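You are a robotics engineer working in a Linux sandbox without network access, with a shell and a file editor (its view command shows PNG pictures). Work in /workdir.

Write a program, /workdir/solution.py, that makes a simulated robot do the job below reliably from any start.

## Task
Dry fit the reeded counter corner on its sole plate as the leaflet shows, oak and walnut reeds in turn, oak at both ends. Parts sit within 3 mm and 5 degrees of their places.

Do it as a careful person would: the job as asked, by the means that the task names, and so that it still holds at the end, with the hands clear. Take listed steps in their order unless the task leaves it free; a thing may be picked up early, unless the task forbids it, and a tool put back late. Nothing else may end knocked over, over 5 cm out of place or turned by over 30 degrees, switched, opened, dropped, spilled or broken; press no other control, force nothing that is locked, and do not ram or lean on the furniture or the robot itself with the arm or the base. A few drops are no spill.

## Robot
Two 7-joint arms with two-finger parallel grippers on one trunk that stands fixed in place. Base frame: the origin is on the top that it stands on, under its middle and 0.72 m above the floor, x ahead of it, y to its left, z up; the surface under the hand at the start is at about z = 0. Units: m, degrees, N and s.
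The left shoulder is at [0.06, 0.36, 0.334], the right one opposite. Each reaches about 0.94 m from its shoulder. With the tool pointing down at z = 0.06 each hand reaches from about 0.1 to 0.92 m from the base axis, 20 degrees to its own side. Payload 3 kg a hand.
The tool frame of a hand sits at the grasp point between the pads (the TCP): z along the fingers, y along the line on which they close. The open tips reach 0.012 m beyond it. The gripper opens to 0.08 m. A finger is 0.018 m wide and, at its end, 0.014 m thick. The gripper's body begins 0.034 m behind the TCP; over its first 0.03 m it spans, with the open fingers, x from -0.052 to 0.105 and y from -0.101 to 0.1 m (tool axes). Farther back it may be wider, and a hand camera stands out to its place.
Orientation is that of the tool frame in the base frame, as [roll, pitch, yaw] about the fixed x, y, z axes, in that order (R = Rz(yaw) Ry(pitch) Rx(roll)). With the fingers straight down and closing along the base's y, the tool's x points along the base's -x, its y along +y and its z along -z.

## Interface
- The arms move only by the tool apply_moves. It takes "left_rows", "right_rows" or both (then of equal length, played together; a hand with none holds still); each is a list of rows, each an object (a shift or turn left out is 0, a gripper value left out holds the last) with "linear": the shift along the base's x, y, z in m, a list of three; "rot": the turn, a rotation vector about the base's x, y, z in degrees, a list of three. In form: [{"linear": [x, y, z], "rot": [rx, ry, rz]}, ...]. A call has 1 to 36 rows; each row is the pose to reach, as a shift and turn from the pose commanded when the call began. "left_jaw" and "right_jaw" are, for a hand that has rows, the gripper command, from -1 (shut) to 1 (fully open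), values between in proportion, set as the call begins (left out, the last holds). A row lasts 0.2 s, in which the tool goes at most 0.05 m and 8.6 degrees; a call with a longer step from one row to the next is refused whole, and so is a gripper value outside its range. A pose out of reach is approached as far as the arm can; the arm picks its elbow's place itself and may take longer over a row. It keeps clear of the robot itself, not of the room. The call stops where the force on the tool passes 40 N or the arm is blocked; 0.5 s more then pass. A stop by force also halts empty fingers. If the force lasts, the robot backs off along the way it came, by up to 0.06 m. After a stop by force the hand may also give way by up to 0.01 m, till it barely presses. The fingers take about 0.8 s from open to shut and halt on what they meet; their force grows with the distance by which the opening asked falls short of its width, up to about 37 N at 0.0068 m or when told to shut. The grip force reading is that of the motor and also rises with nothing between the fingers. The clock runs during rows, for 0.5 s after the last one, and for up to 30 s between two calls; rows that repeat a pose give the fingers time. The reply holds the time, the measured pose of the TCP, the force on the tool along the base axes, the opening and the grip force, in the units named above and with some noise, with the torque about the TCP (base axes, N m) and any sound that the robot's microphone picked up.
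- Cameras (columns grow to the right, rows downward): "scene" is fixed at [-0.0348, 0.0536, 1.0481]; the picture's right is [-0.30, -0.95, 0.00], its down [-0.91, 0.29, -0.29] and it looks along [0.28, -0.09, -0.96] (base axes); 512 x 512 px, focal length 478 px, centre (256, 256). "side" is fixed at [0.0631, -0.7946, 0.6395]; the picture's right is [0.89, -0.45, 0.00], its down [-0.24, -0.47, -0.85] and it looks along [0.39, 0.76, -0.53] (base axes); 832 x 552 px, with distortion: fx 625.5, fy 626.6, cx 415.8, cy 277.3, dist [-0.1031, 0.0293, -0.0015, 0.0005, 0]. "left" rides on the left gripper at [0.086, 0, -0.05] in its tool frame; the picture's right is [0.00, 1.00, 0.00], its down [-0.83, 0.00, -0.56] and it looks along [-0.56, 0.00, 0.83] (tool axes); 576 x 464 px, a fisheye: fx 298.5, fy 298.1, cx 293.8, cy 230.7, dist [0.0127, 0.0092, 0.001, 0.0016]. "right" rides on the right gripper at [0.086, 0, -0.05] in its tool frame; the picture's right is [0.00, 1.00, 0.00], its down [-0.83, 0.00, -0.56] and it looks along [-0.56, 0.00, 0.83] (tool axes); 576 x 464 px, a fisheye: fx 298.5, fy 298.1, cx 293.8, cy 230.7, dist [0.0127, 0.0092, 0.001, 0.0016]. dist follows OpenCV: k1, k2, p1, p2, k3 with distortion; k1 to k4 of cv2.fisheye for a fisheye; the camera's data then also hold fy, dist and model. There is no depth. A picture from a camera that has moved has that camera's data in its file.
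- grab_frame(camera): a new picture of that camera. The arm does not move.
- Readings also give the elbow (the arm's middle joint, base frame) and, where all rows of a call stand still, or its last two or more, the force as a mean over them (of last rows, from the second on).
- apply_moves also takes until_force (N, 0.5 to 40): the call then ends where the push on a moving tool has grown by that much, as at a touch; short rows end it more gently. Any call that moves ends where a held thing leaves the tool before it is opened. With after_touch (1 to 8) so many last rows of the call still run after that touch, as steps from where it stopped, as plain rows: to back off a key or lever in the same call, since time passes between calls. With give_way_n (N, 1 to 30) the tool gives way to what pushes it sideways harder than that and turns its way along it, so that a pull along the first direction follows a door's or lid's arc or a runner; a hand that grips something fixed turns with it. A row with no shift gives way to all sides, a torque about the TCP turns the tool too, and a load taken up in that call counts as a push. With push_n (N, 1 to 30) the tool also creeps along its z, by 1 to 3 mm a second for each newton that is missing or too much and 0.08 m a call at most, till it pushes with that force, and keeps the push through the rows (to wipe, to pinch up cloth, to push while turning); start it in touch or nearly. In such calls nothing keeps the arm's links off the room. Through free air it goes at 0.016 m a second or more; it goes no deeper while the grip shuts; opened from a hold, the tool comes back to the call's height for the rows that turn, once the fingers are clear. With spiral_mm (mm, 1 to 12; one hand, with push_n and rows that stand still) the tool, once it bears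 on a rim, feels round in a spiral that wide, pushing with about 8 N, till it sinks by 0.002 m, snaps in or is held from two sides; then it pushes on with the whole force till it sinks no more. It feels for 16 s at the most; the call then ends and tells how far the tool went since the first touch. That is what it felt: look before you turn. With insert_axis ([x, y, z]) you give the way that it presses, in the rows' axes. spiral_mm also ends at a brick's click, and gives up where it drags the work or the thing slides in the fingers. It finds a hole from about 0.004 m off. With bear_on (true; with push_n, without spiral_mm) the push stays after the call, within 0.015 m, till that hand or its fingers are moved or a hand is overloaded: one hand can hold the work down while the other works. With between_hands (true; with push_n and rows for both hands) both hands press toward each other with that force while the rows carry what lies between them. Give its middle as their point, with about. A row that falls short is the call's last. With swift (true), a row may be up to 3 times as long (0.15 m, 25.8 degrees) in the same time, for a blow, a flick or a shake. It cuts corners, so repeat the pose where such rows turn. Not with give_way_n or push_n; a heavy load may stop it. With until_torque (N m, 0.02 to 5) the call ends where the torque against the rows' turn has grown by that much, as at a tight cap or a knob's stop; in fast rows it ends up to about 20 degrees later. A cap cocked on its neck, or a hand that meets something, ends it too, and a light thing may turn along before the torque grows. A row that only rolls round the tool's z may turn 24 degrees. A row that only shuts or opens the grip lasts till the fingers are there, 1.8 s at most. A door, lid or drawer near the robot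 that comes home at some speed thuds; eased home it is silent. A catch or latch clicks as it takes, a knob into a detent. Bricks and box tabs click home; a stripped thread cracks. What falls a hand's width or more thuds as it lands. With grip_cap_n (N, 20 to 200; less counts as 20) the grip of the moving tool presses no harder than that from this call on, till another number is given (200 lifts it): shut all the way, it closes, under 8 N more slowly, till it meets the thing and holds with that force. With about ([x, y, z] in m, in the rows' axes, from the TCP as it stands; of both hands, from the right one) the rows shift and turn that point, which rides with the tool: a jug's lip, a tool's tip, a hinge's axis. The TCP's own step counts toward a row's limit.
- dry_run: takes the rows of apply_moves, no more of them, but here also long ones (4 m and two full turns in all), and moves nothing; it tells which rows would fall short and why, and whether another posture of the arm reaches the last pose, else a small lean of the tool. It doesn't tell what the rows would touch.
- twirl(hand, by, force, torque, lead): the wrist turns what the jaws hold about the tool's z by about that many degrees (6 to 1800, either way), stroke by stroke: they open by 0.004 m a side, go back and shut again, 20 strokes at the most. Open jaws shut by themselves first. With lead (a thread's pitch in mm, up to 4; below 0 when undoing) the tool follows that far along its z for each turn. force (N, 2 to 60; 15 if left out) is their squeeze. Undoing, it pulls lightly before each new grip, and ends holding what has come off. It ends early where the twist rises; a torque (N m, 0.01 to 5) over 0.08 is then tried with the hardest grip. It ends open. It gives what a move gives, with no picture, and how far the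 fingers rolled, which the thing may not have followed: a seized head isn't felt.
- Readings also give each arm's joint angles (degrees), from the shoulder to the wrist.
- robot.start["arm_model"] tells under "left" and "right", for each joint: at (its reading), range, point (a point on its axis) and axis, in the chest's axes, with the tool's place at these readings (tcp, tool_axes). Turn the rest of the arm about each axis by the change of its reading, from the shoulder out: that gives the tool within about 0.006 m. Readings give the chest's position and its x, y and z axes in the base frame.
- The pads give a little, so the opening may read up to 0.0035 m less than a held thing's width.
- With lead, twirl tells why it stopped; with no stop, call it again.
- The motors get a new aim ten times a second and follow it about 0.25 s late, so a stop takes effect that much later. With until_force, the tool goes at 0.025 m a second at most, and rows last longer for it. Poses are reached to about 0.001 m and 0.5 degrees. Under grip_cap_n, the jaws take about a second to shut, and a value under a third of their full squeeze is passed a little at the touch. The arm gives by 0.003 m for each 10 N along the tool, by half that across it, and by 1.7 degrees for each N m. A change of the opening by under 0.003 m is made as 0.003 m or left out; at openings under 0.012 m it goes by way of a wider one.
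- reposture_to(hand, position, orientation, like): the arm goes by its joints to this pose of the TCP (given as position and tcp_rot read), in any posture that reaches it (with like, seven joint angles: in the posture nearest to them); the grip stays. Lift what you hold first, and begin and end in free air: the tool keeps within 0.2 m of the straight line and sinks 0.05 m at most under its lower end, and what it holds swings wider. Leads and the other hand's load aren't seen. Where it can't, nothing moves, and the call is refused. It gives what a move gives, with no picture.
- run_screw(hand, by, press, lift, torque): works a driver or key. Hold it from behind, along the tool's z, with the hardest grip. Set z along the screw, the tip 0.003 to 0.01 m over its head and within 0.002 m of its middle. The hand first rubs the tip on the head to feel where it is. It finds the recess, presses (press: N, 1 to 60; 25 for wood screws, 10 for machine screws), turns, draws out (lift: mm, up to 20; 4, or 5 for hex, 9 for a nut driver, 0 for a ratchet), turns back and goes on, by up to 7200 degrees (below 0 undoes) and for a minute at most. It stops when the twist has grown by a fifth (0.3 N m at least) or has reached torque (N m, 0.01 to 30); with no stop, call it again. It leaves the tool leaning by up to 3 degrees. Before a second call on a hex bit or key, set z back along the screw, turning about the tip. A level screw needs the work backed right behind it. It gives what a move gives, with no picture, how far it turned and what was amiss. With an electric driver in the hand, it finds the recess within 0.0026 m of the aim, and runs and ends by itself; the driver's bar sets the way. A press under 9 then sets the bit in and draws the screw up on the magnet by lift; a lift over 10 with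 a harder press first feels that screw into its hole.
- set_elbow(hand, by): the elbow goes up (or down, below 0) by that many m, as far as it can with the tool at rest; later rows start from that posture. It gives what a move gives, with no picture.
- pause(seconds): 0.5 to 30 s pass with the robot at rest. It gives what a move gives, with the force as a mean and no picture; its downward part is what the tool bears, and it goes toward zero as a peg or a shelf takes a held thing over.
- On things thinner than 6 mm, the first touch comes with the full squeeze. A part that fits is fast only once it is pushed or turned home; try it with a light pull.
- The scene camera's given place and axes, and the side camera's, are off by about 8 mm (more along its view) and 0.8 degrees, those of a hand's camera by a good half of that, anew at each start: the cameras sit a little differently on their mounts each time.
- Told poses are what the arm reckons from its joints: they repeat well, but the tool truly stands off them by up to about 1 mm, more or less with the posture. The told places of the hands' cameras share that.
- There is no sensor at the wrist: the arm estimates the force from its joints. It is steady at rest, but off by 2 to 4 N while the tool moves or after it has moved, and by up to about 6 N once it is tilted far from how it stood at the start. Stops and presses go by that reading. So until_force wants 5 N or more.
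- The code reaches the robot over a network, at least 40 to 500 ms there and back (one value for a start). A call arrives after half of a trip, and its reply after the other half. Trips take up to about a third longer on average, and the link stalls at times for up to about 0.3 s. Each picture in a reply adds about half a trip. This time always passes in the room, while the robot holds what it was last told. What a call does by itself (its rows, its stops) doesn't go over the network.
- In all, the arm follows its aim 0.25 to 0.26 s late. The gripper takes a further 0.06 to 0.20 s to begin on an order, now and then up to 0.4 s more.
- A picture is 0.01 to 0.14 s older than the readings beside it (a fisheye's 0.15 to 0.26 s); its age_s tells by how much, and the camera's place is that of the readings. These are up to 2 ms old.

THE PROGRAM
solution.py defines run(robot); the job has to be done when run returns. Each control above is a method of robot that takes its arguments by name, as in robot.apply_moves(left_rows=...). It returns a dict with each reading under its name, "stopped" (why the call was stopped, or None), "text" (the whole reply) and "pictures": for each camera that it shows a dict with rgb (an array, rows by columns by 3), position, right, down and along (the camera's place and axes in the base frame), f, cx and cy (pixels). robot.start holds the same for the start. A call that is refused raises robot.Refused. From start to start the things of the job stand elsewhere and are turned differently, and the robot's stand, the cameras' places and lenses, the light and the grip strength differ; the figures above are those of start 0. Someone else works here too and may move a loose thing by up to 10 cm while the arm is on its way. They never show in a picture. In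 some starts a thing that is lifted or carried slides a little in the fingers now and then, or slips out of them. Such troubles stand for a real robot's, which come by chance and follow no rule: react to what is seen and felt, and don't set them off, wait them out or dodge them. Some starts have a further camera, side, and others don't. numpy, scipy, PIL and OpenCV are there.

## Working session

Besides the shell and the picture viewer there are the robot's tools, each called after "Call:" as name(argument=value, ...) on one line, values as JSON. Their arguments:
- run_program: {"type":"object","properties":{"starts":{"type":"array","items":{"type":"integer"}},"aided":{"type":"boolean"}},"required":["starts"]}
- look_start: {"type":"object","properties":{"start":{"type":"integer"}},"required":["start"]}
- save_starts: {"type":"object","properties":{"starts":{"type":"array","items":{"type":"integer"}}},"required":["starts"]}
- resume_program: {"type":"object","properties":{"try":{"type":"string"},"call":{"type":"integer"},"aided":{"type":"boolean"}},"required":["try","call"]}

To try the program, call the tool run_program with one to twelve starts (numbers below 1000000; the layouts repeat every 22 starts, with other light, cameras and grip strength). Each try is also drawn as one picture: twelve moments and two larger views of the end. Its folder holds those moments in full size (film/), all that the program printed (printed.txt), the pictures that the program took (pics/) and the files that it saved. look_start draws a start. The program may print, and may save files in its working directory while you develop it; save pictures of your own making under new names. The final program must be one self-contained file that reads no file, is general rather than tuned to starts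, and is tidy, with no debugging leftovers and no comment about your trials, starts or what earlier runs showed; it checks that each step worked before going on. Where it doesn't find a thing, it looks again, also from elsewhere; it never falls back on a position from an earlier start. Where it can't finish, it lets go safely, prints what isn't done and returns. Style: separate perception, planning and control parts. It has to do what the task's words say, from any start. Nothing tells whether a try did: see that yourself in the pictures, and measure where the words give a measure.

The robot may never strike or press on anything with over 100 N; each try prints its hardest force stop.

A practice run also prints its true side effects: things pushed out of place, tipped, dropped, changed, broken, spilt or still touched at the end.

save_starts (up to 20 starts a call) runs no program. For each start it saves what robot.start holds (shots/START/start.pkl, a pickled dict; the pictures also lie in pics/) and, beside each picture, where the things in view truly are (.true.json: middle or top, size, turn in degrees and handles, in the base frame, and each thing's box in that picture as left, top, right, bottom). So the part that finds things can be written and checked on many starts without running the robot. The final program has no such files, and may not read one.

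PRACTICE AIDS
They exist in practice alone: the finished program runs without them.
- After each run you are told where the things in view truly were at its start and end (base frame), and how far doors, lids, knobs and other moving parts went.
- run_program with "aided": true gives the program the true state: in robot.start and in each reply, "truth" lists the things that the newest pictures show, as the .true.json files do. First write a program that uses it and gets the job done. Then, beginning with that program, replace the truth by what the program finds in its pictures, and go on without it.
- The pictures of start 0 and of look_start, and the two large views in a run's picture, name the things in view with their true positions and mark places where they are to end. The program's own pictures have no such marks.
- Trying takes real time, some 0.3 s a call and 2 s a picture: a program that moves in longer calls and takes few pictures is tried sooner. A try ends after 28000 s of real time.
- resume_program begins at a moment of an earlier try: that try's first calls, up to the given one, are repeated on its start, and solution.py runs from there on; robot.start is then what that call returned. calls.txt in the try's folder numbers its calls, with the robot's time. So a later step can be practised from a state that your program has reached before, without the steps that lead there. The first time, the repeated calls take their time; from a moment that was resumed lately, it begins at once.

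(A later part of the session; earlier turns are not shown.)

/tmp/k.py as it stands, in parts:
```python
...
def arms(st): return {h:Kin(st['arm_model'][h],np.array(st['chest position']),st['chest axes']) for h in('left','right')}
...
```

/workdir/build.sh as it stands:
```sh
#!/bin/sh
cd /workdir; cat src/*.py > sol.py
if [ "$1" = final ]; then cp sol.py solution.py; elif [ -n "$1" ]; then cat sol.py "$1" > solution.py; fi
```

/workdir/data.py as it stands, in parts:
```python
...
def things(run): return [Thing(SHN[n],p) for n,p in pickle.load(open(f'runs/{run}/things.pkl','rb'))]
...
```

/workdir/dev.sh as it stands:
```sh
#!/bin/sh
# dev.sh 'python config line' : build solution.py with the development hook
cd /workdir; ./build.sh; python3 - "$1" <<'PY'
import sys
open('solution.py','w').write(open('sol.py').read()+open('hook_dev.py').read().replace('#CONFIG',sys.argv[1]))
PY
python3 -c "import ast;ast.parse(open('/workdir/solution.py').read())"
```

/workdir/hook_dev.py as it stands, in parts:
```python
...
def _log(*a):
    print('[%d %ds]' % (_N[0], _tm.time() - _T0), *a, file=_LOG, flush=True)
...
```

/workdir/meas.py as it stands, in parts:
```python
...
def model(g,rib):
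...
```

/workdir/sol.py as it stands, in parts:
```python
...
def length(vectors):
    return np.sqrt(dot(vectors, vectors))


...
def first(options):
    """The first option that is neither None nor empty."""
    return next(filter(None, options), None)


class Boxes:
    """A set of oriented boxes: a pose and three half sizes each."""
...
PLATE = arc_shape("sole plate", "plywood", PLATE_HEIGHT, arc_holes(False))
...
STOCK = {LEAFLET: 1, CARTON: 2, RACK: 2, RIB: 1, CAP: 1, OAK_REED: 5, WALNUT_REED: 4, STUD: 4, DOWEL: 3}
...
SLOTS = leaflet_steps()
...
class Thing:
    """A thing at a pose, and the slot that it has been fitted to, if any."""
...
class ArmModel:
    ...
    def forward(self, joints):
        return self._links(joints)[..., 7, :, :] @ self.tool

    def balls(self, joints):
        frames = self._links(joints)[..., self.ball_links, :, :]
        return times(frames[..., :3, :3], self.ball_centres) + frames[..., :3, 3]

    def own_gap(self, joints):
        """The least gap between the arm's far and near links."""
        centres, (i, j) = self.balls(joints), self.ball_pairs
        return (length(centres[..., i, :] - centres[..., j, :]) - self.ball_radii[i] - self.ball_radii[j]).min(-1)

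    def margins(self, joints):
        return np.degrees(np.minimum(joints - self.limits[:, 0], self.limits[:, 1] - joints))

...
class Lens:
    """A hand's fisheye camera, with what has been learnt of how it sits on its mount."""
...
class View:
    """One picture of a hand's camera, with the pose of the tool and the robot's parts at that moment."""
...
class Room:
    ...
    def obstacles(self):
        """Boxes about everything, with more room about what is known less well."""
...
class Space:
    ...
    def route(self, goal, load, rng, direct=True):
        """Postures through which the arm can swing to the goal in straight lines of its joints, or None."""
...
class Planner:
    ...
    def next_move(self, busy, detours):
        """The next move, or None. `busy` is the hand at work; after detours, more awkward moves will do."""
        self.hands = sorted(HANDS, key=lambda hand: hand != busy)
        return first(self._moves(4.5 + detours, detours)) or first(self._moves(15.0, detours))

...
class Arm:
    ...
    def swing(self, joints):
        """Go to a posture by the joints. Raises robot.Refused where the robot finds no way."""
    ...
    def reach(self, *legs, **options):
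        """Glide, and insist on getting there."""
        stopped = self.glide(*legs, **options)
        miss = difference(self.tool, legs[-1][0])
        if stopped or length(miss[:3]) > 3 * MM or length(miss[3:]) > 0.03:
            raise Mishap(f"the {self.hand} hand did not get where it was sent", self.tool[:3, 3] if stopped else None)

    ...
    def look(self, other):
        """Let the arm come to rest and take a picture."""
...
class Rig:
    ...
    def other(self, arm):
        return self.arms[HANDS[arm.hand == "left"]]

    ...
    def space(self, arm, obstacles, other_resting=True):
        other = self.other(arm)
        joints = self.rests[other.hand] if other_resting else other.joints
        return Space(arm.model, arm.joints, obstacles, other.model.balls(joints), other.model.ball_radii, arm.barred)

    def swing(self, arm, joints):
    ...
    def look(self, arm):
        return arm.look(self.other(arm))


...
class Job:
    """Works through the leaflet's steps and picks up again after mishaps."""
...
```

```bash
cd /workdir; cat src/60_control.py src/70_job.py
```

```text
# =============================================================================
# Control
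# =============================================================================

class Mishap(Exception):
    """A step did not go as planned. `place` is where things may no longer be as they were."""

    def __init__(self, text, place=None):
        super().__init__(text)
        self.place = place


class Arm:
    """One arm with its gripper and camera. Tool poses are given in the frame that the camera's data use."""

    ROW_TIME, MOST_ROWS = 0.2, 36

    def __init__(self, robot, readings, hand):
        self.robot, self.readings, self.hand = robot, readings, hand
        self.model = ArmModel(robot.start, hand)
        self.lens = None
        self.bias = np.zeros(3)
        self.barred = []
        self.load = None

    def _call(self, control, **arguments):
        self.readings.update(control(**arguments))
        if self.load and self.opening < 5 * MM:
            lost, self.load = self.load.at(self.tool @ self.load.pose), None
            raise Mishap(f"the {lost.shape.name} slipped out of the {self.hand} hand", lost.middle)

    def _read(self, name):
        return np.array(self.readings[f"{self.hand}_{name}"])

    @property
    def joints(self):
        return np.radians(self._read("joint angles"))

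    @property
    def tool(self):
        rotation = Rotation.from_euler("xyz", self._read("tcp_rot"), degrees=True).as_matrix()
        return pose(self._read("position") + self.bias, rotation)

    @property
    def opening(self):
        return float(self._read("grip_width"))

    @property
    def force(self):
        return self._read("ft_force")

    def links(self, farthest=7):
        """Cubes about the links, for masking them out of pictures."""
        keep = self.model.ball_links <= farthest
        return Boxes.around(self.model.balls(self.joints)[keep], 0.85 * self.model.ball_radii[keep])

    def swing(self, joints):
        """Go to a posture by the joints. Raises robot.Refused where the robot finds no way."""
        tool = self.model.forward(joints)
        angles = Rotation.from_matrix(tool[:3, :3]).as_euler("xyz", degrees=True)
        self._call(self.robot.reposture_to, hand=self.hand, position=(tool[:3, 3] - self.bias).tolist(),
                   orientation=angles.tolist(), like=np.degrees(joints).tolist())
        if self.readings["stopped"] or length(self.tool[:3, 3] - tool[:3, 3]) > 15 * MM:
            raise Mishap(f"the {self.hand} arm was held up on its way")

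    def _rows(self, legs):
        """Rows along straight legs, each given as its end pose and its speed."""
        start = here = self.tool
        rows = []
        for end, speed in legs:
            step = difference(here, end)
            count = max(1, int(np.ceil(max(length(step[:3]) / (speed * self.ROW_TIME), length(step[3:]) / 0.1))))
            rows += [difference(start, between(here, end, (k + 1) / count)) for k in range(count)]
            here = end
        return rows

    def glide(self, *legs, opening=None, wait=0, **options):
        """Set the jaws, wait so many rows, then move in straight lines. Tells whether the move was stopped."""
        rows = [np.zeros(6)] * wait + self._rows(legs)
        rows = [rows[k] for k in np.linspace(len(rows) - 1, 0, min(len(rows), self.MOST_ROWS - 1)).astype(int)[::-1]]
        options[f"{self.hand}_rows"] = [{"linear": row[:3].tolist(), "rot": np.degrees(row[3:]).tolist()}
                                        for row in rows + rows[-1:]]
        if opening is not None:
            options[f"{self.hand}_jaw"] = float(np.clip(2 * opening / JAW_OPEN - 1, -1, 1))
        self._call(self.robot.apply_moves, **options)
        return bool(self.readings["stopped"])

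    def reach(self, *legs, **options):
        """Glide, and insist on getting there."""
        stopped = self.glide(*legs, **options)
        miss = difference(self.tool, legs[-1][0])
        if stopped or length(miss[:3]) > 3 * MM or length(miss[3:]) > 0.03:
            raise Mishap(f"the {self.hand} hand did not get where it was sent", self.tool[:3, 3] if stopped else None)

    def set_jaws(self, opening):
        self.glide(opening=opening, wait=3 + int(abs(opening - self.opening) / JAW_OPEN * 5))

    def rise(self):
        """Go straight up till the hand and its load clear what stands on the bench."""
        carried = PALM + fingers(JAW_OPEN) + (self.load.boxes if self.load else Boxes())
        height = TRAVEL_HEIGHT - carried.placed(self.tool).lowest().min()
        if height > 3 * MM:
            self.reach((raised(self.tool, min(height, 24 * MM)), 0.06), (raised(self.tool, height), 0.15))

    def look(self, other):
        """Let the arm come to rest and take a picture."""
        self._call(self.robot.pause, seconds=0.5)
        picture = self.robot.grab_frame(camera=self.hand)["pictures"][self.hand]
        self.lens = self.lens or Lens(picture)
        view = View(picture, self.lens, self.opening, self.links(5) + other.links() + CAMERA_POST)
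        self.bias = view.tool[:3, 3] - self._read("position")
        return view


class Rig:
    """Both arms. One works at a time while the other rests at its side."""

    def __init__(self, robot, room):
        self.robot, self.room = robot, room
        readings = dict(robot.start)
        self.arms = {hand: Arm(robot, readings, hand) for hand in HANDS}
        self.rests = {hand: self._rest(arm.model) for hand, arm in self.arms.items()}
        self.rng = np.random.default_rng(0)

    @staticmethod
    def _rest(model):
        place = model.shoulder * (1, 1, 0) + (0.2, model.side * 0.23, 0.46)
        postures = model.postures(pose(place) @ turn("z", -30 * model.side) @ TOOL_DOWN)
        return postures[posture_cost(model, postures).argmin()]

    def other(self, arm):
        return self.arms[HANDS[arm.hand == "left"]]

    def is_resting(self, arm):
        return length(arm.tool[:3, 3] - arm.model.forward(self.rests[arm.hand])[:3, 3]) < 0.02

    def space(self, arm, obstacles, other_resting=True):
        other = self.other(arm)
        joints = self.rests[other.hand] if other_resting else other.joints
        return Space(arm.model, arm.joints, obstacles, other.model.balls(joints), other.model.ball_radii, arm.barred)

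    def swing(self, arm, joints):
        for attempt in range(4):
            space = self.space(arm, self.room.obstacles(), other_resting=False)
            try:
                route = space.route(joints, arm.load, self.rng, direct=attempt == 0)
                if route is None:
                    break
                for posture in route:
                    arm.swing(posture)
                return
            except self.robot.Refused:
                continue
        arm.barred.append(joints)
        raise Mishap(f"the {arm.hand} arm finds no way")

    def rest(self, arm):
        if not self.is_resting(arm):
            self.swing(arm, self.rests[arm.hand])

    def travel(self, arm, joints):
        self.rest(self.other(arm))
        if np.abs(joints - arm.joints).max() > 0.01:
            self.swing(arm, joints)

    def look(self, arm):
        return arm.look(self.other(arm))


class Scout:
    """Takes the cameras round and keeps the model of the room up to date."""

    # For the left hand: what to look at and along which azimuth. The right hand mirrors it.
    TOUR = (((0.36, 0.47), -100), ((0.42, 0.47), 10), ((0.27, 0.47), 130), ((0.3, 0.15), -120), ((0.42, 0.15), -10))
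    # Changes of azimuth, distance and slope to fall back on where an arm can't take the view asked for.
    VARIANTS = sorted(itertools.product((0, 15, -15, 30, -30), (0, 0.06, 0.12), (26, 8, 42)),
                      key=lambda variant: abs(variant[0]) / 20 + variant[1] / 0.05 + abs(variant[2] - 26) / 12)

    def __init__(self, rig, room):
        self.rig, self.room = rig, room
        self.tours = 0

    def _view(self, arm, target, azimuth, distance):
        """A list with a view of a spot on the bench; empty where the arm can't get one."""
        for swivel, farther, slope in self.VARIANTS:
            tool = viewpoint(np.r_[target[:2], 0.0], azimuth + swivel, distance + farther, slope)
            reach = self.rig.space(arm, self.room.obstacles()).stand(tool, arm.load)
            if reach:
                try:
                    self.rig.travel(arm, reach.joints)
                except Mishap:
                    continue
                return [self.rig.look(arm)]
        return []

    def _tour(self):
        """Views of the whole bench; each tour takes them from elsewhere than the one before."""
        views, swivel = [], (0, 45, -45)[self.tours % 3]
        self.tours += 1
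        for arm in self.rig.arms.values():
            self.rig.rest(arm)
        for arm in self.rig.arms.values():
            side = arm.model.side
            views.append(self.rig.look(arm))
            for (x, y), azimuth in self.TOUR:
                views += self._view(arm, (x, side * y), side * azimuth + swivel, 0.45)
        return views

    def _calibrate(self, views):
        """Find the sole plate and, on it, how each camera sits. Returns the further views taken, or None."""
        plate = Search(views, []).rough_plate((0.05, 0.7, -0.6, 0.6))
        if plate is None:
            return None
        fits, more = [], []
        for arm in reversed(self.rig.arms.values()):
            for azimuths in ((-90, -10, 70), (-130, -50, 30, 110)):
                for azimuth in azimuths:
                    more += self._view(arm, plate.middle, arm.model.side * azimuth, 0.29)
                fit = calibrate([view for view in views + more if view.lens is arm.lens], plate, Boxes())
                if fit.holds(0.8):
                    fits.append(fit.pose)
                    break
            else:
                return None
        self.room.things.append(plate.at(between(*fits, 0.5)))
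        return more

    def _recount(self, views, region):
        """Strike out the loose things that the views belie, then look for whatever is lacking."""
        room = self.room
        for thing in room.loose():
            if is_gone(views, thing, room.others(thing)):
                room.things.remove(thing)
        search = Search(views, room.things)
        for awkward, shape in itertools.product((False, True), STOCK):
            if room.lacking(shape) and (shape in LOOSE or not awkward):
                for thing in search.find(shape, room.lacking(shape), region, awkward):
                    room.admit(thing)

    def complete(self):
        return not any(self.room.lacking(shape) for shape in LOOSE)

    def survey(self):
        """Look over the whole bench."""
        views = self._tour()
        if not self.room.of(PLATE):
            more = self._calibrate(views)
            if more is None:
                return
            views += more
        self._recount(views, self.room.bench())
        self.room.surveyed = True

    def look_around(self, place):
        """Look over the part of the bench about a place."""
        arms = sorted(self.rig.arms.values(), key=lambda arm: abs(length(place[:2] - arm.model.shoulder[:2]) - 0.48))
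        views = []
        for arm, azimuth in itertools.product(arms, (-110, 0, 110, 180)):
            if len(views) < 4:
                views += self._view(arm, place, azimuth, 0.36)
        x0, x1, y0, y1 = self.room.bench()
        self._recount(views, (max(x0, place[0] - 0.25), min(x1, place[0] + 0.25),
                              max(y0, place[1] - 0.25), min(y1, place[1] + 0.25)))


class Fitter:
    """Carries out moves, and checks each stage by sight or by touch."""

    def __init__(self, rig, room):
        self.rig, self.room = rig, room

    def _spot(self, views, thing):
        """Bring a thing's pose up to date from views of the hand that is about to take it."""
        fit = examine(views, thing, self.room.others(thing), 6 * MM if len(views) == 1 else 3 * MM)
        if not fit.holds(0.55):
            self.room.things.remove(thing)
            raise Mishap(f"the {thing.shape.name} is not where it was", thing.middle)
        thing.pose = fit.pose

    def _approach(self, arm, move):
        """Bring the jaws to just above a thing. Returns the grip's tool pose, or None if the plan no longer fits."""
        thing, grip, planned = move.thing, move.grip, move.thing.pose
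        standoff = fingers(0.0).placed(grip.tool).landing(thing.boxes, grip.opening / 2) + 12 * MM
        self.rig.travel(arm, move.reach.joints)
        views = []
        for _ in range(2):
            views.append(self.rig.look(arm))
            self._spot(views, thing)
            tool = thing.pose @ inverse(planned) @ grip.tool
            change = difference(grip.tool, tool)
            if length(change[:3]) > 5 * MM or length(change[3:]) > np.radians(5):
                return None
            arm.reach((raised(tool, standoff), 0.12), opening=grip.opening)
        return tool

    def fetch(self, arm, move):
        """Take a thing and lift it. Tells whether that was done; if not, the thing's pose has been corrected."""
        tool = self._approach(arm, move)
        if tool is None:
            return False
        arm.reach((tool, 0.025), until_force=9)
        arm.set_jaws(0.0)
        self.room.things.remove(move.thing)
        if not -4.5 * MM < arm.opening - move.grip.width < 2.5 * MM:
            arm.set_jaws(move.grip.opening)
            raise Mishap(f"the jaws missed the {move.thing.shape.name}", move.thing.middle)
        arm.load = move.grip.load
        arm.rise()
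        return True

    def drag(self, arm, move):
        """Press on a thing with the fingertips and slide it along the bench."""
        tool = self._approach(arm, move)
        if tool is None:
            return
        arm.glide((raised(tool, 3 * MM), 0.025), (raised(tool, -3 * MM), 0.01), until_force=6)
        arm.glide((move.slide @ arm.tool, 0.04), push_n=9)
        move.thing.pose = move.slide @ move.thing.pose
        arm.rise()
        self._spot([self.rig.look(arm)], move.thing)

    def _offset(self, view, slot, hidden_by):
        """How far off the view shows the arc that guides a part to its slot."""
        guide = self.room.of(slot.guide)[0]
        studs_below = [thing for thing in self.room.of(STUD) if thing.slot and slot.guide is RIB]
        fitted_reeds = [thing for thing in self.room.things if thing.slot and thing.shape in REEDS]
        blockers = boxes_of(self.room.others(guide, *studs_below, *fitted_reeds) + hidden_by)
        offset = guide_offset(view, guide, blockers)
        if offset is None:
            raise Mishap(f"the holes of the {guide.shape.name} can't be made out", guide.middle)
        return offset

    def _aim(self, arm, goal):
        """Look at the load and at its goal from close above. Returns the goal's pose as this camera sees it."""
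        entry = goal.slot.entry if goal.slot else 20 * MM
        above = raised(goal.pose @ inverse(arm.load.pose), entry + 20 * MM)
        aside = pose(-0.08 * goal.pose[:3, 0] * (goal.slot is not None and goal.shape in ARCS))
        arm.reach((aside @ above, 0.12))
        view = self.rig.look(arm)
        fit = fit_load(view, arm.load)
        if not fit.holds(0.55):
            raise Mishap(f"the {goal.shape.name} can't be made out in the hand")
        arm.load = arm.load.at(fit.pose)
        if not goal.slot:
            return goal.pose
        return self._offset(view, goal.slot, [arm.load.at(view.tool @ fit.pose)]) @ goal.pose

    def _short(self, arm, placing, tool):
        """How far above a tool pose the hand has to stop."""
        return shortfall(tool, arm.load, arm.opening, placing.opening, 1 * MM, self.room.obstacles())

    def _insert(self, arm, placing, target):
        """Push the load into its slot. Tells whether it went in as far as the hand can follow."""
        slot, tool = placing.goal.slot, target @ inverse(arm.load.pose)
        short = self._short(arm, placing, placing.goal.pose @ inverse(arm.load.pose))
        if short > slot.drop + 2 * MM:
            raise Mishap(f"the {slot.shape.name} sits badly in the hand")
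        arm.reach((raised(tool, slot.entry + 14 * MM), 0.08), (raised(tool, slot.entry + 4 * MM), 0.03))
        end = max(short, -1.5 * MM)
        arm.glide((raised(tool, slot.entry - 4 * MM), 0.01), (raised(tool, end), 0.025), until_force=14)
        if arm.tool[2, 3] - tool[2, 3] < max(short, 0.0) + 2.5 * MM:
            return True
        arm.reach((raised(arm.tool, tool[2, 3] + slot.entry + 10 * MM - arm.tool[2, 3]), 0.05))
        return False

    def _set_down(self, arm, placing, target):
        tool = target @ inverse(arm.load.pose)
        end = max(self._short(arm, placing, tool), -2 * MM)
        arm.reach((raised(tool, 14 * MM), 0.08), (raised(tool, 5 * MM), 0.03))
        arm.glide((raised(tool, end), 0.008), until_force=6)
        return True

    def deliver(self, arm, placing):
        """Bring the load to its goal and let go. Tells whether that was done; if not, the load has shifted."""
        goal, planned = placing.goal, arm.load.pose
        self.rig.travel(arm, placing.reach.joints)
        for _ in range(3):
            target = self._aim(arm, goal)
            if length(difference(planned, arm.load.pose)[3:]) > np.radians(7):
                return False
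            if (self._insert if goal.slot else self._set_down)(arm, placing, target):
                break
        else:
            raise Mishap(f"the {goal.shape.name} does not go in")
        arm.load = None
        arm.set_jaws(placing.opening)
        self.room.things.append(goal)
        arm.rise()
        self._check(arm, goal)
        return True

    def _check(self, arm, part):
        view = self.rig.look(arm)
        if not part.slot:
            return self._spot([view], part)


# =============================================================================
# The job
# =============================================================================

class Job:
    """Works through the leaflet's steps and picks up again after mishaps."""

    MOST_STEPS, MOST_TOURS, MOST_DETOURS = 150, 7, 9

    def __init__(self, robot):
        self.robot, self.room = robot, Room()
        self.rig = Rig(robot, self.room)
        self.scout, self.fitter = Scout(self.rig, self.room), Fitter(self.rig, self.room)
        self.planner = Planner(self.room, lambda hand, obstacles: self.rig.space(self.rig.arms[hand], obstacles))
        self.arm = self.rig.arms["left"]
        self.detours = self.setbacks = 0
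        self.doubts = []

    def _deliver(self, placing):
        if self.fitter.deliver(self.arm, placing):
            self.detours, self.setbacks = 0 if placing.goal.slot else self.detours + 1, 0

    def _carry_out(self, move):
        self.arm = self.rig.arms[move.hand]
        if move.placing is None:
            self.detours += 1
            self.fitter.drag(self.arm, move)
        elif self.fitter.fetch(self.arm, move):
            self._deliver(move.placing)

    def _step(self):
        """Do the next thing. Tells whether there was anything left to try."""
        arm = self.arm
        for each in self.rig.arms.values():
            each.rise()
        if arm.load:
            placing = self.planner.placing(arm.hand, arm.load, arm.opening, to_slot=self.setbacks < 2)
            if placing:
                self._deliver(placing)
            return bool(placing)
        if self.doubts:
            self.scout.look_around(self.doubts.pop())
            return True
        move = self.room.surveyed and self.detours < self.MOST_DETOURS and self.planner.next_move(arm.hand, self.detours)
        if move:
            self._carry_out(move)
        elif self.scout.tours < self.MOST_TOURS:
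            self.scout.survey()
        else:
            return False
        return True

    def work(self):
        for arm in self.rig.arms.values():
            arm.glide((raised(arm.tool, max(0.0, 0.38 - arm.tool[2, 3])), 0.2))
        for _ in range(self.MOST_STEPS):
            try:
                if not self.room.open_slots() or not self._step():
                    break
            except (Mishap, self.robot.Refused) as mishap:
                print(f"Setback: {mishap}.")
                self.setbacks += 1
                if getattr(mishap, "place", None) is not None:
                    self.doubts.append(mishap.place)

    def withdraw(self):
        for arm in self.rig.arms.values():
            arm.rise()
            self.rig.rest(arm)

    def report(self):
        undone = [slot.shape.name for slot in self.room.open_slots()]
        print("Not fitted: " + ", ".join(undone) if undone else "The corner is dry fitted.")


def run(robot):
    job = Job(robot)
    job.work()
    job.withdraw()
    job.report()
```

```bash
cd /workdir; tail -60 runs/009_start3/log.txt | cut -c1-330
```

```text
[63 223s] RECOUNT 48s lacking {}
[63 223s] PLAN 0s left cap [ 216.52 -162.25   11.  ] -> [ 256.37 -212.07   11.  ] cost 0.0/0.0/0.1 lean 0 open 78
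[66 261s]    _spot cap v18 [ 0.03 -0.06  0.    0.   -0.    0.1 ] sup 0.98 n 203
[69 266s]    _spot cap v19 [ 0.01 -0.2  -0.91 -0.81 -0.36 -0.21] sup 0.95 n 394
[71 270s]    move left F [-0.7  0.8  1.9] w 80.2 z 13.3 stop: stopped in row 8 (left hand): the force on the tool changed by as much as was asked; the commanded pose now lies on the row's line, as far along as the tool got 
[71 270s] MISHAP the left hand did not get where it was sent [ 0.21 -0.15  0.01]
[84 303s]    is_gone cap v23 [0.02 0.53 0.91 0.81 0.36 0.14] sup 0.97 n 821
[84 303s]    is_gone stud v23 [ 0.22  0.71 -0.   -0.   -0.    0.51] sup 0.88 n 287
[84 304s]    is_gone stud v22 [ 0.46  0.42  0.   -0.   -0.    1.97] sup 0.91 n 190
[84 304s]    is_gone dowel v22 [ 0.88  1.42 -0.    0.   -0.    0.88] sup 1.00 n 30
[84 304s]    is_gone dowel v22 [ 0.46  0.68 -0.    0.   -0.   -0.92] sup 0.99 n 57
[84 304s]    is_gone dowel v23 [ 0.39 -0.19 -0.    0.    0.    0.71] sup 0.98 n 57
[84 305s] RECOUNT 2s lacking {}
[84 306s] PLAN 1s right stud [405.47 -49.05  51.  ] -> slot0 cost 0.0/0.0/0.0 lean 0 open 38
[89 323s]    _spot stud v24 [-0.3  -0.03 -0.   -0.   -0.   -0.18] sup 0.87 n 93
[92 329s]    _spot stud v25 [ 0.4  -0.13 -0.   -0.    0.   -0.18] sup 0.91 n 222
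[94 332s]    move right F [-0.9  0.1  0.9] w 37.6 z 79.8 stop: None 
[100 369s]   load v26 [ 0.32  0.34 -0.18 -0.01  0.93  0.13] sup 0.77 n 154
[100 369s]   guide [ 0.72 -0.61 -0.12  0.07  0.03  0.06]
[102 386s]    move right F [-1.6 -0.4  8.1] w 17.5 z 88.0 stop: None 
[106 396s] PLAN 1s right stud [ 526.48 -152.95   51.  ] -> slot1 cost 0.0/0.0/0.0 lean 0 open 38
[109 404s]    _spot stud v28 [ 0.12 -0.51 -0.    0.   -0.   -0.87] sup 0.81 n 93
[112 411s]    _spot stud v29 [-0.33  0.21  0.    0.   -0.   -0.8 ] sup 0.79 n 222
[114 416s]    move right F [0.4 0.2 1.7] w 37.6 z 80.0 stop: None 
[120 440s]   load v30 [-1.28  0.36  0.1   0.12  0.4   0.43] sup 0.82 n 154
[120 440s]   guide [ 0.08 -0.51 -0.03 -0.04  0.02 -0.1 ]
[122 449s]    move right F [ 1.  -0.9  6.6] w 17.5 z 88.1 stop: None 
[126 459s] PLAN 1s right stud [ 518.39 -330.99   51.  ] -> slot2 cost 1.5/0.0/1.8 lean 0 open 60
[129 468s]    _spot stud v32 [-0.33 -0.36 -0.    0.   -0.   -0.9 ] sup 0.77 n 99
[132 475s]    _spot stud v33 [-0.23  0.41  0.    0.   -0.    0.  ] sup 0.78 n 226
[134 479s]    move right F [ 0.1 -0.3  2.2] w 59.7 z 79.3 stop: None 
[140 505s]   load v34 [ 0.63  0.37 -0.72 -0.08 -0.07  0.13] sup 0.74 n 152
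[140 505s]   guide [ 0.27 -0.83 -0.03  0.02  0.09 -0.03]
[142 519s]    move right F [-1.3 -0.1  2.4] w 39.5 z 92.7 stop: None 
[146 529s] PLAN 1s right stud [ 531.15 -379.93   51.  ] -> slot3 cost 0.0/0.0/0.0 lean 0 open 38
[149 537s]    _spot stud v36 [ 0.29 -0.07 -0.    0.   -0.   -0.97] sup 0.84 n 93
[152 544s]    _spot stud v37 [-0.26  0.12  0.   -0.   -0.   -0.1 ] sup 0.89 n 221
[154 550s]    move right F [ 1.4 -1.9  1.5] w 37.6 z 80.3 stop: None 
[160 581s]   load v38 [-0.33  0.36  0.53  0.34  0.96  0.08] sup 0.84 n 153
[160 581s]   guide [ 0.06 -0.53 -0.16 -0.02  0.05 -0.08]
[162 597s]    move right F [ 0.4 -0.4  4.2] w 17.5 z 88.5 stop: None 
[166 607s] PLAN 2s right top rib [312.91 395.63   9.  ] -> slot4 cost 0.2/0.3/0.0 lean 0 open 78
[168 612s] REFUSED reposture_to it found no way there; nothing moved
[170 614s] REFUSED reposture_to it found no way there; nothing moved
[172 617s] REFUSED reposture_to it found no way there; nothing moved
[174 618s] REFUSED reposture_to it found no way there; nothing moved
[174 618s] MISHAP the right arm finds no way
[174 620s] PLAN 2s right top rib [312.91 395.63   9.  ] -> slot4 cost 1.9/0.0/0.0 lean 0 open 78
[175 623s] REFUSED reposture_to it found no way there; nothing moved
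[176 624s] REFUSED reposture_to it found no way there; nothing moved
[178 626s] REFUSED reposture_to it found no way there; nothing moved
[180 627s] REFUSED reposture_to it found no way there; nothing moved
[180 627s] MISHAP the right arm finds no way
[180 629s] PLAN 1s right top rib [312.91 395.63   9.  ] -> slot4 cost 1.9/0.0/0.0 lean 0 open 78
[181 630s] REFUSED reposture_to it found no way there; nothing moved
[183 632s] REFUSED reposture_to it found no way there; nothing moved
[185 634s] REFUSED reposture_to it found no way there; nothing moved
[187 637s] REFUSED reposture_to it found no way there; nothing moved
[187 637s] MISHAP the right arm finds no way
[189 645s] END open 14
```

```bash
cd /workdir; cat data.py; cat t13.py; cat tr.py; ls runs; ls runs/009_start3 | head -80
```

```text
import pickle,time,glob,sys,numpy as np,cv2
from sol import *
import sol
np.set_printoptions(suppress=True,linewidth=200,precision=3)
def load(path):
    d=pickle.load(open(path if path.endswith('.pkl') else f'runs/{path}/views.pkl','rb')); L={}; V=[]
    for e in d['raw']:
        L.setdefault(e['hand'],Lens(e['rgb']))
        v=View(e['rgb'],L[e['hand']],e['opening'],Boxes(*e['robot'])[8:]); v.tag=e['tag']; v.hand=e['hand']; V.append(v)
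    return V,d
COL={'stud':(0,255,0),'dowel':(255,0,255),'oak reed':(255,255,0),'walnut reed':(255,0,0)}
def draw(v,things,scale=1,gain=None,hide=True):
    gain=gain or 110/np.median(v.image)
    im=cv2.resize(np.clip(v.image*min(gain,2.5),0,255).astype(np.uint8),None,fx=scale,fy=scale,interpolation=cv2.INTER_CUBIC)
    for t in things:
        for p in v.project(visible_edges(v,t,boxes_of([o for o in things if o is not t and hide]))[1]): cv2.circle(im,tuple(((p+.5)*scale-.5).round().astype(int)),0,COL.get(t.shape.name,(0,255,255)))
    return im
def sheet(ims,cols,name):
    ims=list(ims); ims+= [np.zeros_like(ims[0])]*(-len(ims)%cols)
    cv2.imwrite('v/'+name,np.vstack([np.hstack(ims[i:i+cols]) for i in range(0,len(ims),cols)])[...,::-1])
from tr import truth as _truth
SH={'curved top rib':RIB,'curved oak cap':CAP,'oak reed':OAK_REED,'walnut reed':WALNUT_REED,'plywood stud':STUD,'beech dowel':DOWEL}
def truth(st):
    out=[]
    for t in _truth(st%22):
        sh=SH[t['name']]; c=np.array(t['centre'])
        if sh in ARCS: T=pose(c*(1,1,0))@turn('z',t['yaw']-90)@shift(-.1442)
        elif t['tilt']<45: T=pose(c)@turn('z',t['yaw'])
        else: T=pose(c)
        th=Thing(sh,T); th.tilt=t['tilt']; th.yaw=t['yaw']; out.append(th)
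    return out
RUNS=sorted(p.split('/')[1] for p in glob.glob('runs/00[78]_*/views.pkl'))
def stno(run): return int(run.split('start')[1])
def calibrated(run):
    V,d=load(run); import os
    f=f'runs/{run}/cal.pkl'
    if not os.path.exists(f):
        plate=Search(V[:12],[]).rough_plate((0.05,.7,-.6,.6))
        for h in HANDS: fit=calibrate([v for v in V if v.hand==h],plate,Boxes()); print(run,h,'%.2f'%fit.support,plate.at(fit.pose).middle*1e3,round(heading(fit.pose),2))
        pickle.dump(({v.hand:v.lens.error for v in V},fit.pose),open(f,'wb'))
    e,P=pickle.load(open(f,'rb'))
    for v in V: v.lens.error=e[v.hand]
    return V,Thing(PLATE,P)
SHN={s.name:s for s in (PLATE,RIB,CAP,STUD,OAK_REED,WALNUT_REED,DOWEL,RACK,CARTON,LEAFLET)}
def things(run): return [Thing(SHN[n],p) for n,p in pickle.load(open(f'runs/{run}/things.pkl','rb'))]
def topview(things,extra=(),size=1100,y0=None):
    im=np.full((int(size*.72),size,3),235,np.uint8); y0=[t for t in things if t.shape is PLATE][0].middle[1]; k=size/1.3
    def px(p): return np.c_[(y0+.65-p[:,1])*k,(.8-p[:,0])*k].astype(np.int32)
    C={'stud':(0,150,0),'dowel':(255,0,255),'oak reed':(200,160,0),'walnut reed':(120,0,0),'cap':(180,100,0),'top rib':(0,0,255)}
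    for B,c in [(t.boxes,C.get(t.shape.name,(90,90,90))) for t in things]+[(CAMERA_POST,(0,0,0))]+[(e,(255,0,0)) for e in extra]:
        for q in B.corners(): cv2.polylines(im,[cv2.convexHull(px(q))],True,c,1,cv2.LINE_AA)
    for s in (1,-1): cv2.circle(im,tuple(px(np.array([[.06,.36*s]]))[0]),int(.068*k),(0,0,0))
    return im
from data import *
def setup(run,T=None):
    d=pickle.load(open(f'runs/{run}/views.pkl','rb')); room=Room(T or things(run),True)
    class R: start=d['start']
    rig=Rig(R,room)
    for h,a in rig.arms.items(): a.readings[f'{h}_joint angles']=np.degrees(rig.rests[h])
    return room,rig,Planner(room,lambda h,o:rig.space(rig.arms[h],o))
def simulate(room,P,name,skip=REEDS):
    busy='left'; print(name,end=': '); T0=time.time(); det=0
    for n in range(34):
        if not room.open_slots(): break
        t0=time.time(); m=P.next_move(busy,det)
        if not m or det>7: print('STUCK '+room.next_slots()[0].shape.name,end=''); break
        room.things.remove(m.thing); busy=m.hand
        goal=m.placing.goal if m.placing else m.thing.at(m.slide@m.thing.pose); room.things.append(goal); det=0 if goal.slot else det+1
        tot=m.grip.cost+m.reach.cost+(m.placing.cost if m.placing else 0); dt=time.time()-t0
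        if tot>1.2 or dt>4 or not goal.slot:
            print('%s%s:%s %.1f/%.1f/%.1f%s%s%s | '%('' if goal.slot else 'PARK ' if m.placing else 'DRAG ',m.thing.shape.name[:4],busy[0],m.grip.cost,m.reach.cost,m.placing.cost if m.placing else 0,' lean%d'%lean_of(m.grip.tool) if lean_of(m.grip.tool)>3 else '',' %.0fs'%dt if dt>4 else '','' if goal.slot else goal.middle.round(2)),end='',flush=True)
    print('%.0fs'%(time.time()-T0),flush=True)
if __name__=='__main__':
  for run in sys.argv[1:] or RUNS:
    room,rig,P=setup(run); simulate(room,P,run)
import json,glob,sys
def truth(s):
    T={}
    for f in glob.glob(f'shots/{s}/pics/*.true.json'):
        for t in json.load(open(f))['things']:
            T[(t['name'],tuple(t.get('centre',t.get('top',[]))))]=t
    return sorted(T.values(),key=lambda t:t['name'])
if __name__=='__main__':
    for s in map(int,sys.argv[1:]):
        print('==',s, [f.split('_')[-1][:-4] for f in glob.glob(f'shots/{s}/pics/*.png')])
        T=truth(s)
        for t in T:
            if 'reed' in t['name'] and t['tilt']==0: continue
            print('  ',t['name'],t.get('centre'),t['size'],t['yaw'],t['tilt'],t.get('foot_top_z'),{k:v for k,v in t.items() if k not in('name','centre','size','yaw','tilt','foot_top_z','box')} or '')
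        print('   reeds',len([t for t in T if 'reed' in t['name']]))
003_start21
004_start21
005_start21
006_start21
007_start0
007_start1
007_start19
008_start11
008_start12
008_start14
008_start18
008_start20
008_start5
008_start7
008_start8
009_start3
calls.txt
film
film.png
log.txt
pics
printed.txt
solution.py
state106.pkl
state126.pkl
state146.pkl
state166.pkl
state174.pkl
state180.pkl
state187.pkl
state2.pkl
state63.pkl
state71.pkl
state84.pkl
view000.pkl
view001.pkl
view002.pkl
view003.pkl
view004.pkl
view005.pkl
view006.pkl
view007.pkl
view008.pkl
view009.pkl
view010.pkl
view011.pkl
view012.pkl
view013.pkl
view014.pkl
view015.pkl
view016.pkl
view017.pkl
view018.pkl
view019.pkl
view020.pkl
view021.pkl
view022.pkl
view023.pkl
view024.pkl
view025.pkl
view026.pkl
view027.pkl
view028.pkl
view029.pkl
view030.pkl
view031.pkl
view032.pkl
view033.pkl
view034.pkl
view035.pkl
view036.pkl
view037.pkl
view038.pkl
view039.pkl
```

```bash
cd /workdir; sed -n 160,192p runs/009_start3/calls.txt | cut -c1-300; nproc; free -m
```

```text
160 313.8 s grab_frame
161 319.7 s apply_moves
162 321.9 s apply_moves
163 324.0 s apply_moves
164 325.6 s apply_moves
165 326.8 s pause
166 326.9 s grab_frame
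167 330.8 s reposture_to
168 332.3 s reposture_to
169 333.9 s reposture_to
170 335.3 s reposture_to
171 338.8 s reposture_to
172 340.0 s reposture_to
173 342.7 s reposture_to
174 343.9 s reposture_to
175 345.9 s reposture_to
176 348.9 s reposture_to
177 351.9 s reposture_to
2
               total        used        free      shared  buff/cache   available
Mem:            3984         306        3628          13         268        3678
Swap:              0           0           0
```

View /workdir/runs/009_start3/film.png

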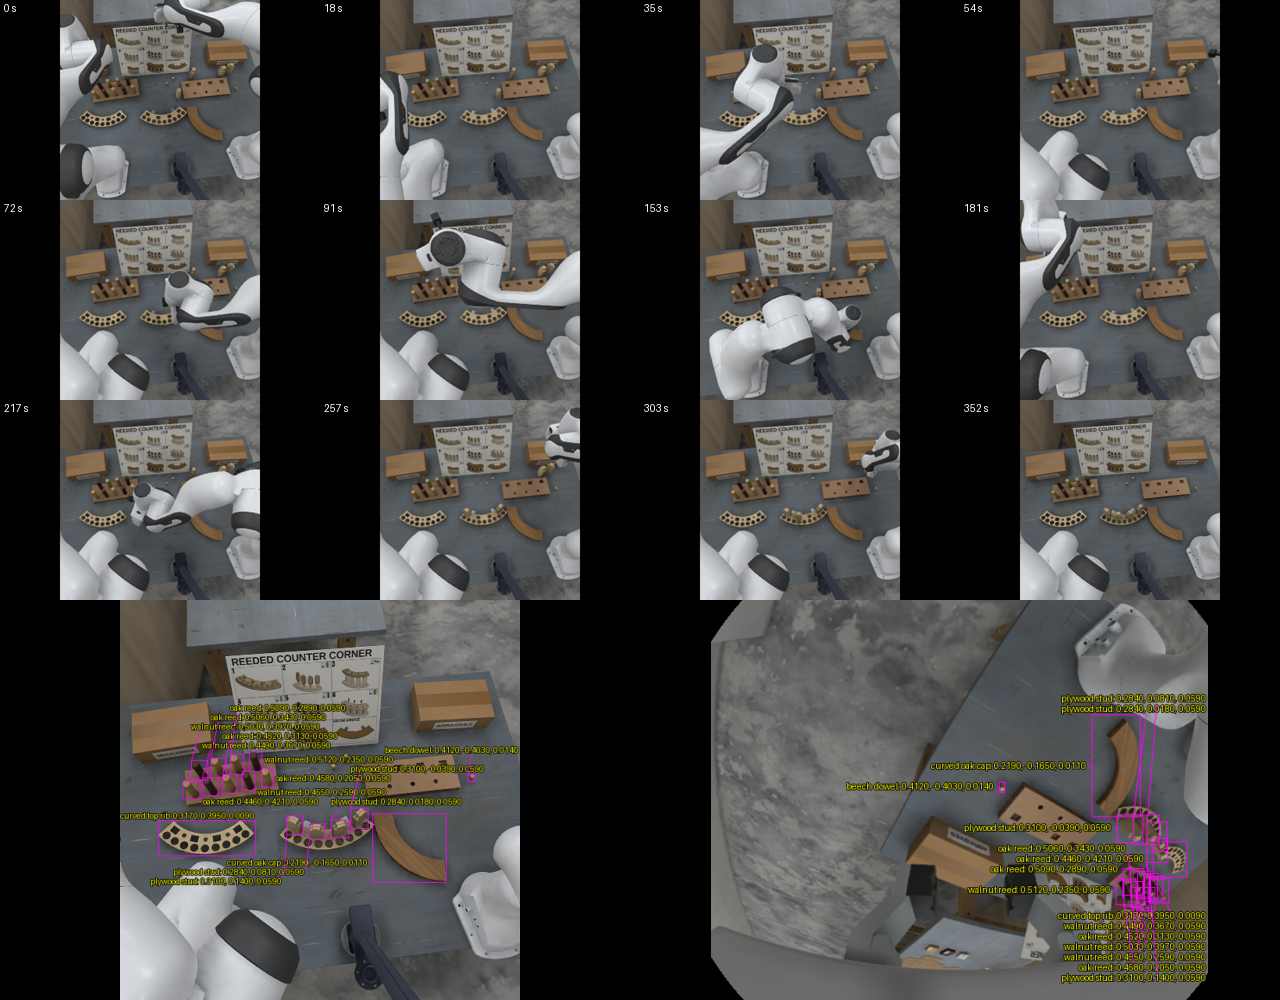

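```bash
cd /workdir; cat > st.py <<'E'
from data import *
import sol
_SH = {s.name: s for s in list(STOCK) + [PLATE]}
def lt(ts): return [Thing(_SH[n], p, SLOTS[k] if k is not None else None) for n, p, k in ts]
def state(run, call):
    d=pickle.load(open(f'runs/{run}/state{call}.pkl','rb'))
    class R:
        start={**d['start'], **d['readings'], 'arm_model': d['start']['arm_model']}
        Refused=KeyError
        reposture_to=apply_moves=pause=None
    job=Job(R); job.room.things[:]=lt(d['things']); job.room.surveyed=d['surveyed']; job.arm=job.rig.arms[d['hand']]
    for h,(lens,bias,load) in d['arms'].items():
        x=job.rig.arms[h]; x.lens=Lens.__new__(Lens); x.lens.__dict__.update(lens or {}); x.bias=bias; x.load=first(lt(load))
    return job
_L={}
def view(run,no):
    e=pickle.load(open(f'runs/{run}/view{no:03d}.pkl','rb'))
    L=_L.setdefault((run,e['hand']),Lens(e['rgb'])); L.bench_colour=e['bench']
    last=sorted(glob.glob(f'runs/{run}/state*.pkl'),key=lambda f:int(f.split('state')[-1][:-4]))[-1]
    lens=pickle.load(open(last,'rb'))['arms'][e['hand']][0]
    L.error=lens['error'] if lens else e['error']
    v=View(e['rgb'],L,e['opening'],Boxes(*e['robot'])[8:]); v.tag=e['tag']; v.hand=e['hand']; v.things=lt(e['things']); v.load=first(lt(e['load'])); v.truth=e['truth']; v.call=e['call']; v.no=no; v.opening=e['opening']
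    return v
E
cat > t16.py <<'E'
from st import *
job=state('009_start3',166)
m=job.planner.next_move('right',0)
a=job.rig.arms[m.hand]; o=job.rig.other(a)
print(np.degrees(m.reach.joints), np.degrees(a.joints), np.degrees(o.joints))
sp=job.rig.space(a,job.room.obstacles(),False)
r=sp.route(m.reach.joints,None,job.rig.rng); print(np.degrees(r))
for q in r:
    c=a.model.balls(q); d=length(c[:,None]-sp.other_centres)-a.model.ball_radii[:,None]-sp.other_radii
    i,j=np.unravel_index(d.argmin(),d.shape); print(d.min(),a.model.ball_links[[i,j]],c[i],sp.other_centres[j],a.model.forward(q)[:3,3], a.model.own_gap(q), a.model.margins(q))
print(np.degrees(a.model.limits))
E
python3 t16.py
```

```text
[ 47.013  66.083  50.676  56.127 -47.     75.238  -0.903] [ 57.3  -0.8   1.9 149.3   1.6  31.  -44.2] [-49.6 -46.4   0.5 140.5   0.3  85.7 -79.3]
[[ 47.656  26.297  22.44   91.243 -21.02   61.297 -25.363]
 [ 47.013  66.083  50.676  56.127 -47.     75.238  -0.903]]
0.09003560571341201 [7 1] [0.28  0.248 0.35 ] [0.105 0.321 0.334] [0.359 0.264 0.293] 0.36252257256589526 [116.344  72.703 141.56   82.757 142.98   94.297 144.363]
0.01980628061717496 [5 1] [0.219 0.297 0.371] [0.105 0.321 0.334] [0.296 0.383 0.164] 0.3361318324835826 [116.987  32.917 113.324  50.127 117.    103.762 119.903]
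[[-164.  164.]
 [ -99.   99.]
 [-164.  164.]
 [   6.  174.]
 [-164.  164.]
 [ -33.  179.]
 [-209.  119.]]
```

```bash
cd /workdir; cat > exp1.py <<'E'
_RESUME=('009_start3',166)
def _STOP(job):
    m=job.planner.next_move('right',0); a=job.rig.arms[m.hand]; o=job.rig.other(a)
    def gap(q):
        c=a.model.balls(q); oc=o.model.balls(o.joints); d=length(c[:,None]-oc)-a.model.ball_radii[:,None]-o.model.ball_radii
        i,j=np.unravel_index(d.argmin(),d.shape); return round(d.min()*1e3),a.model.ball_links[[i,j]]
    sp=job.rig.space(a,job.room.obstacles(),False); r=sp.route(m.reach.joints,None,job.rig.rng)
    a.swing(r[0])
    def probe(goal):
        for s in (0.5,0.65,0.75,0.8,0.85,0.9,0.95,1.0):
            q=r[0]+s*(goal-r[0])
            try: a.swing(q); _log('ok',s,gap(q),np.degrees(a.joints-q))
            except job.robot.Refused: _log('no',s,gap(q))
    probe(r[1]); a.swing(r[0])
    for az,q2,q4 in ((-100,0,120),(-140,10,120)):
        q=np.radians([az,q2,0,q4,0,60,-45.]); _log(o.model.forward(q)[:3,3])
        try:
            job.rig.swing(o,q); job.rig.look(o)
        except Exception as e: _log(e)
        probe(r[1]); a.swing(r[0])
    job.withdraw=lambda:0
    return True
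E
./dev.sh "$(cat exp1.py)"
```

```text
(no output)
```

Call:
resume_program(try="009_start3", call=166, aided=true)

```text
start 3: the program ran to its end; ended at 352 s after 34 calls; force stops 0; side effects: none; picture: runs/010_start3/film.png
truly, at the start (base frame, m): curved top rib middle [0.317, 0.395, 0.009], turned -96.0 degrees; curved oak cap middle [0.219, -0.165, 0.011], turned -142.0 degrees; oak reed middle [0.446, 0.421, 0.059], turned -87.0 degrees; walnut reed middle [0.449, 0.367, 0.059], turned -87.0 degrees; oak reed middle [0.452, 0.313, 0.059], turned -87.0 degrees; walnut reed middle [0.503, 0.397, 0.059], turned -87.0 degrees; oak reed middle [0.506, 0.343, 0.059], turned -87.0 degrees; walnut reed middle [0.455, 0.259, 0.059], turned -87.0 degrees; oak reed middle [0.509, 0.289, 0.059], turned -87.0 degrees; walnut reed middle [0.512, 0.235, 0.059], turned -87.0 degrees; oak reed middle [0.458, 0.205, 0.059], turned -87.0 degrees; plywood stud middle [0.532, -0.38, 0.051], turned -115.0 degrees; plywood stud middle [0.527, -0.153, 0.051], turned 144.0 degrees; plywood stud middle [0.519, -0.331, 0.051], turned -173.0 degrees; plywood stud middle [0.406, -0.049, 0.051], turned -180.0 degrees; beech dowel middle [0.412, -0.403, 0.014], turned 98.0 degrees
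truly, at the end (base frame, m): curved top rib middle [0.317, 0.395, 0.009], turned -96.0 degrees; curved oak cap middle [0.219, -0.165, 0.011], turned -142.0 degrees; oak reed middle [0.446, 0.421, 0.059], turned -87.0 degrees; walnut reed middle [0.449, 0.367, 0.059], turned -87.0 degrees; oak reed middle [0.452, 0.313, 0.059], turned -87.0 degrees; walnut reed middle [0.503, 0.397, 0.059], turned -87.0 degrees; oak reed middle [0.506, 0.343, 0.059], turned -87.0 degrees; walnut reed middle [0.455, 0.259, 0.059], turned -87.0 degrees; oak reed middle [0.509, 0.289, 0.059], turned -87.0 degrees; walnut reed middle [0.512, 0.235, 0.059], turned -87.0 degrees; oak reed middle [0.458, 0.205, 0.059], turned -87.0 degrees; plywood stud middle [0.284, 0.018, 0.059], turned -78.0 degrees; plywood stud middle [0.31, -0.039, 0.059], turned 126.0 degrees; plywood stud middle [0.284, 0.081, 0.059], turned -102.0 degrees; plywood stud middle [0.31, 0.14, 0.059], turned 54.0 degrees; beech dowel middle [0.412, -0.403, 0.014], turned 98.0 degrees
Not fitted: top rib, oak reed, oak reed, oak reed, oak reed, oak reed, walnut reed, walnut reed, walnut reed, walnut reed, dowel, dowel, dowel, cap
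```

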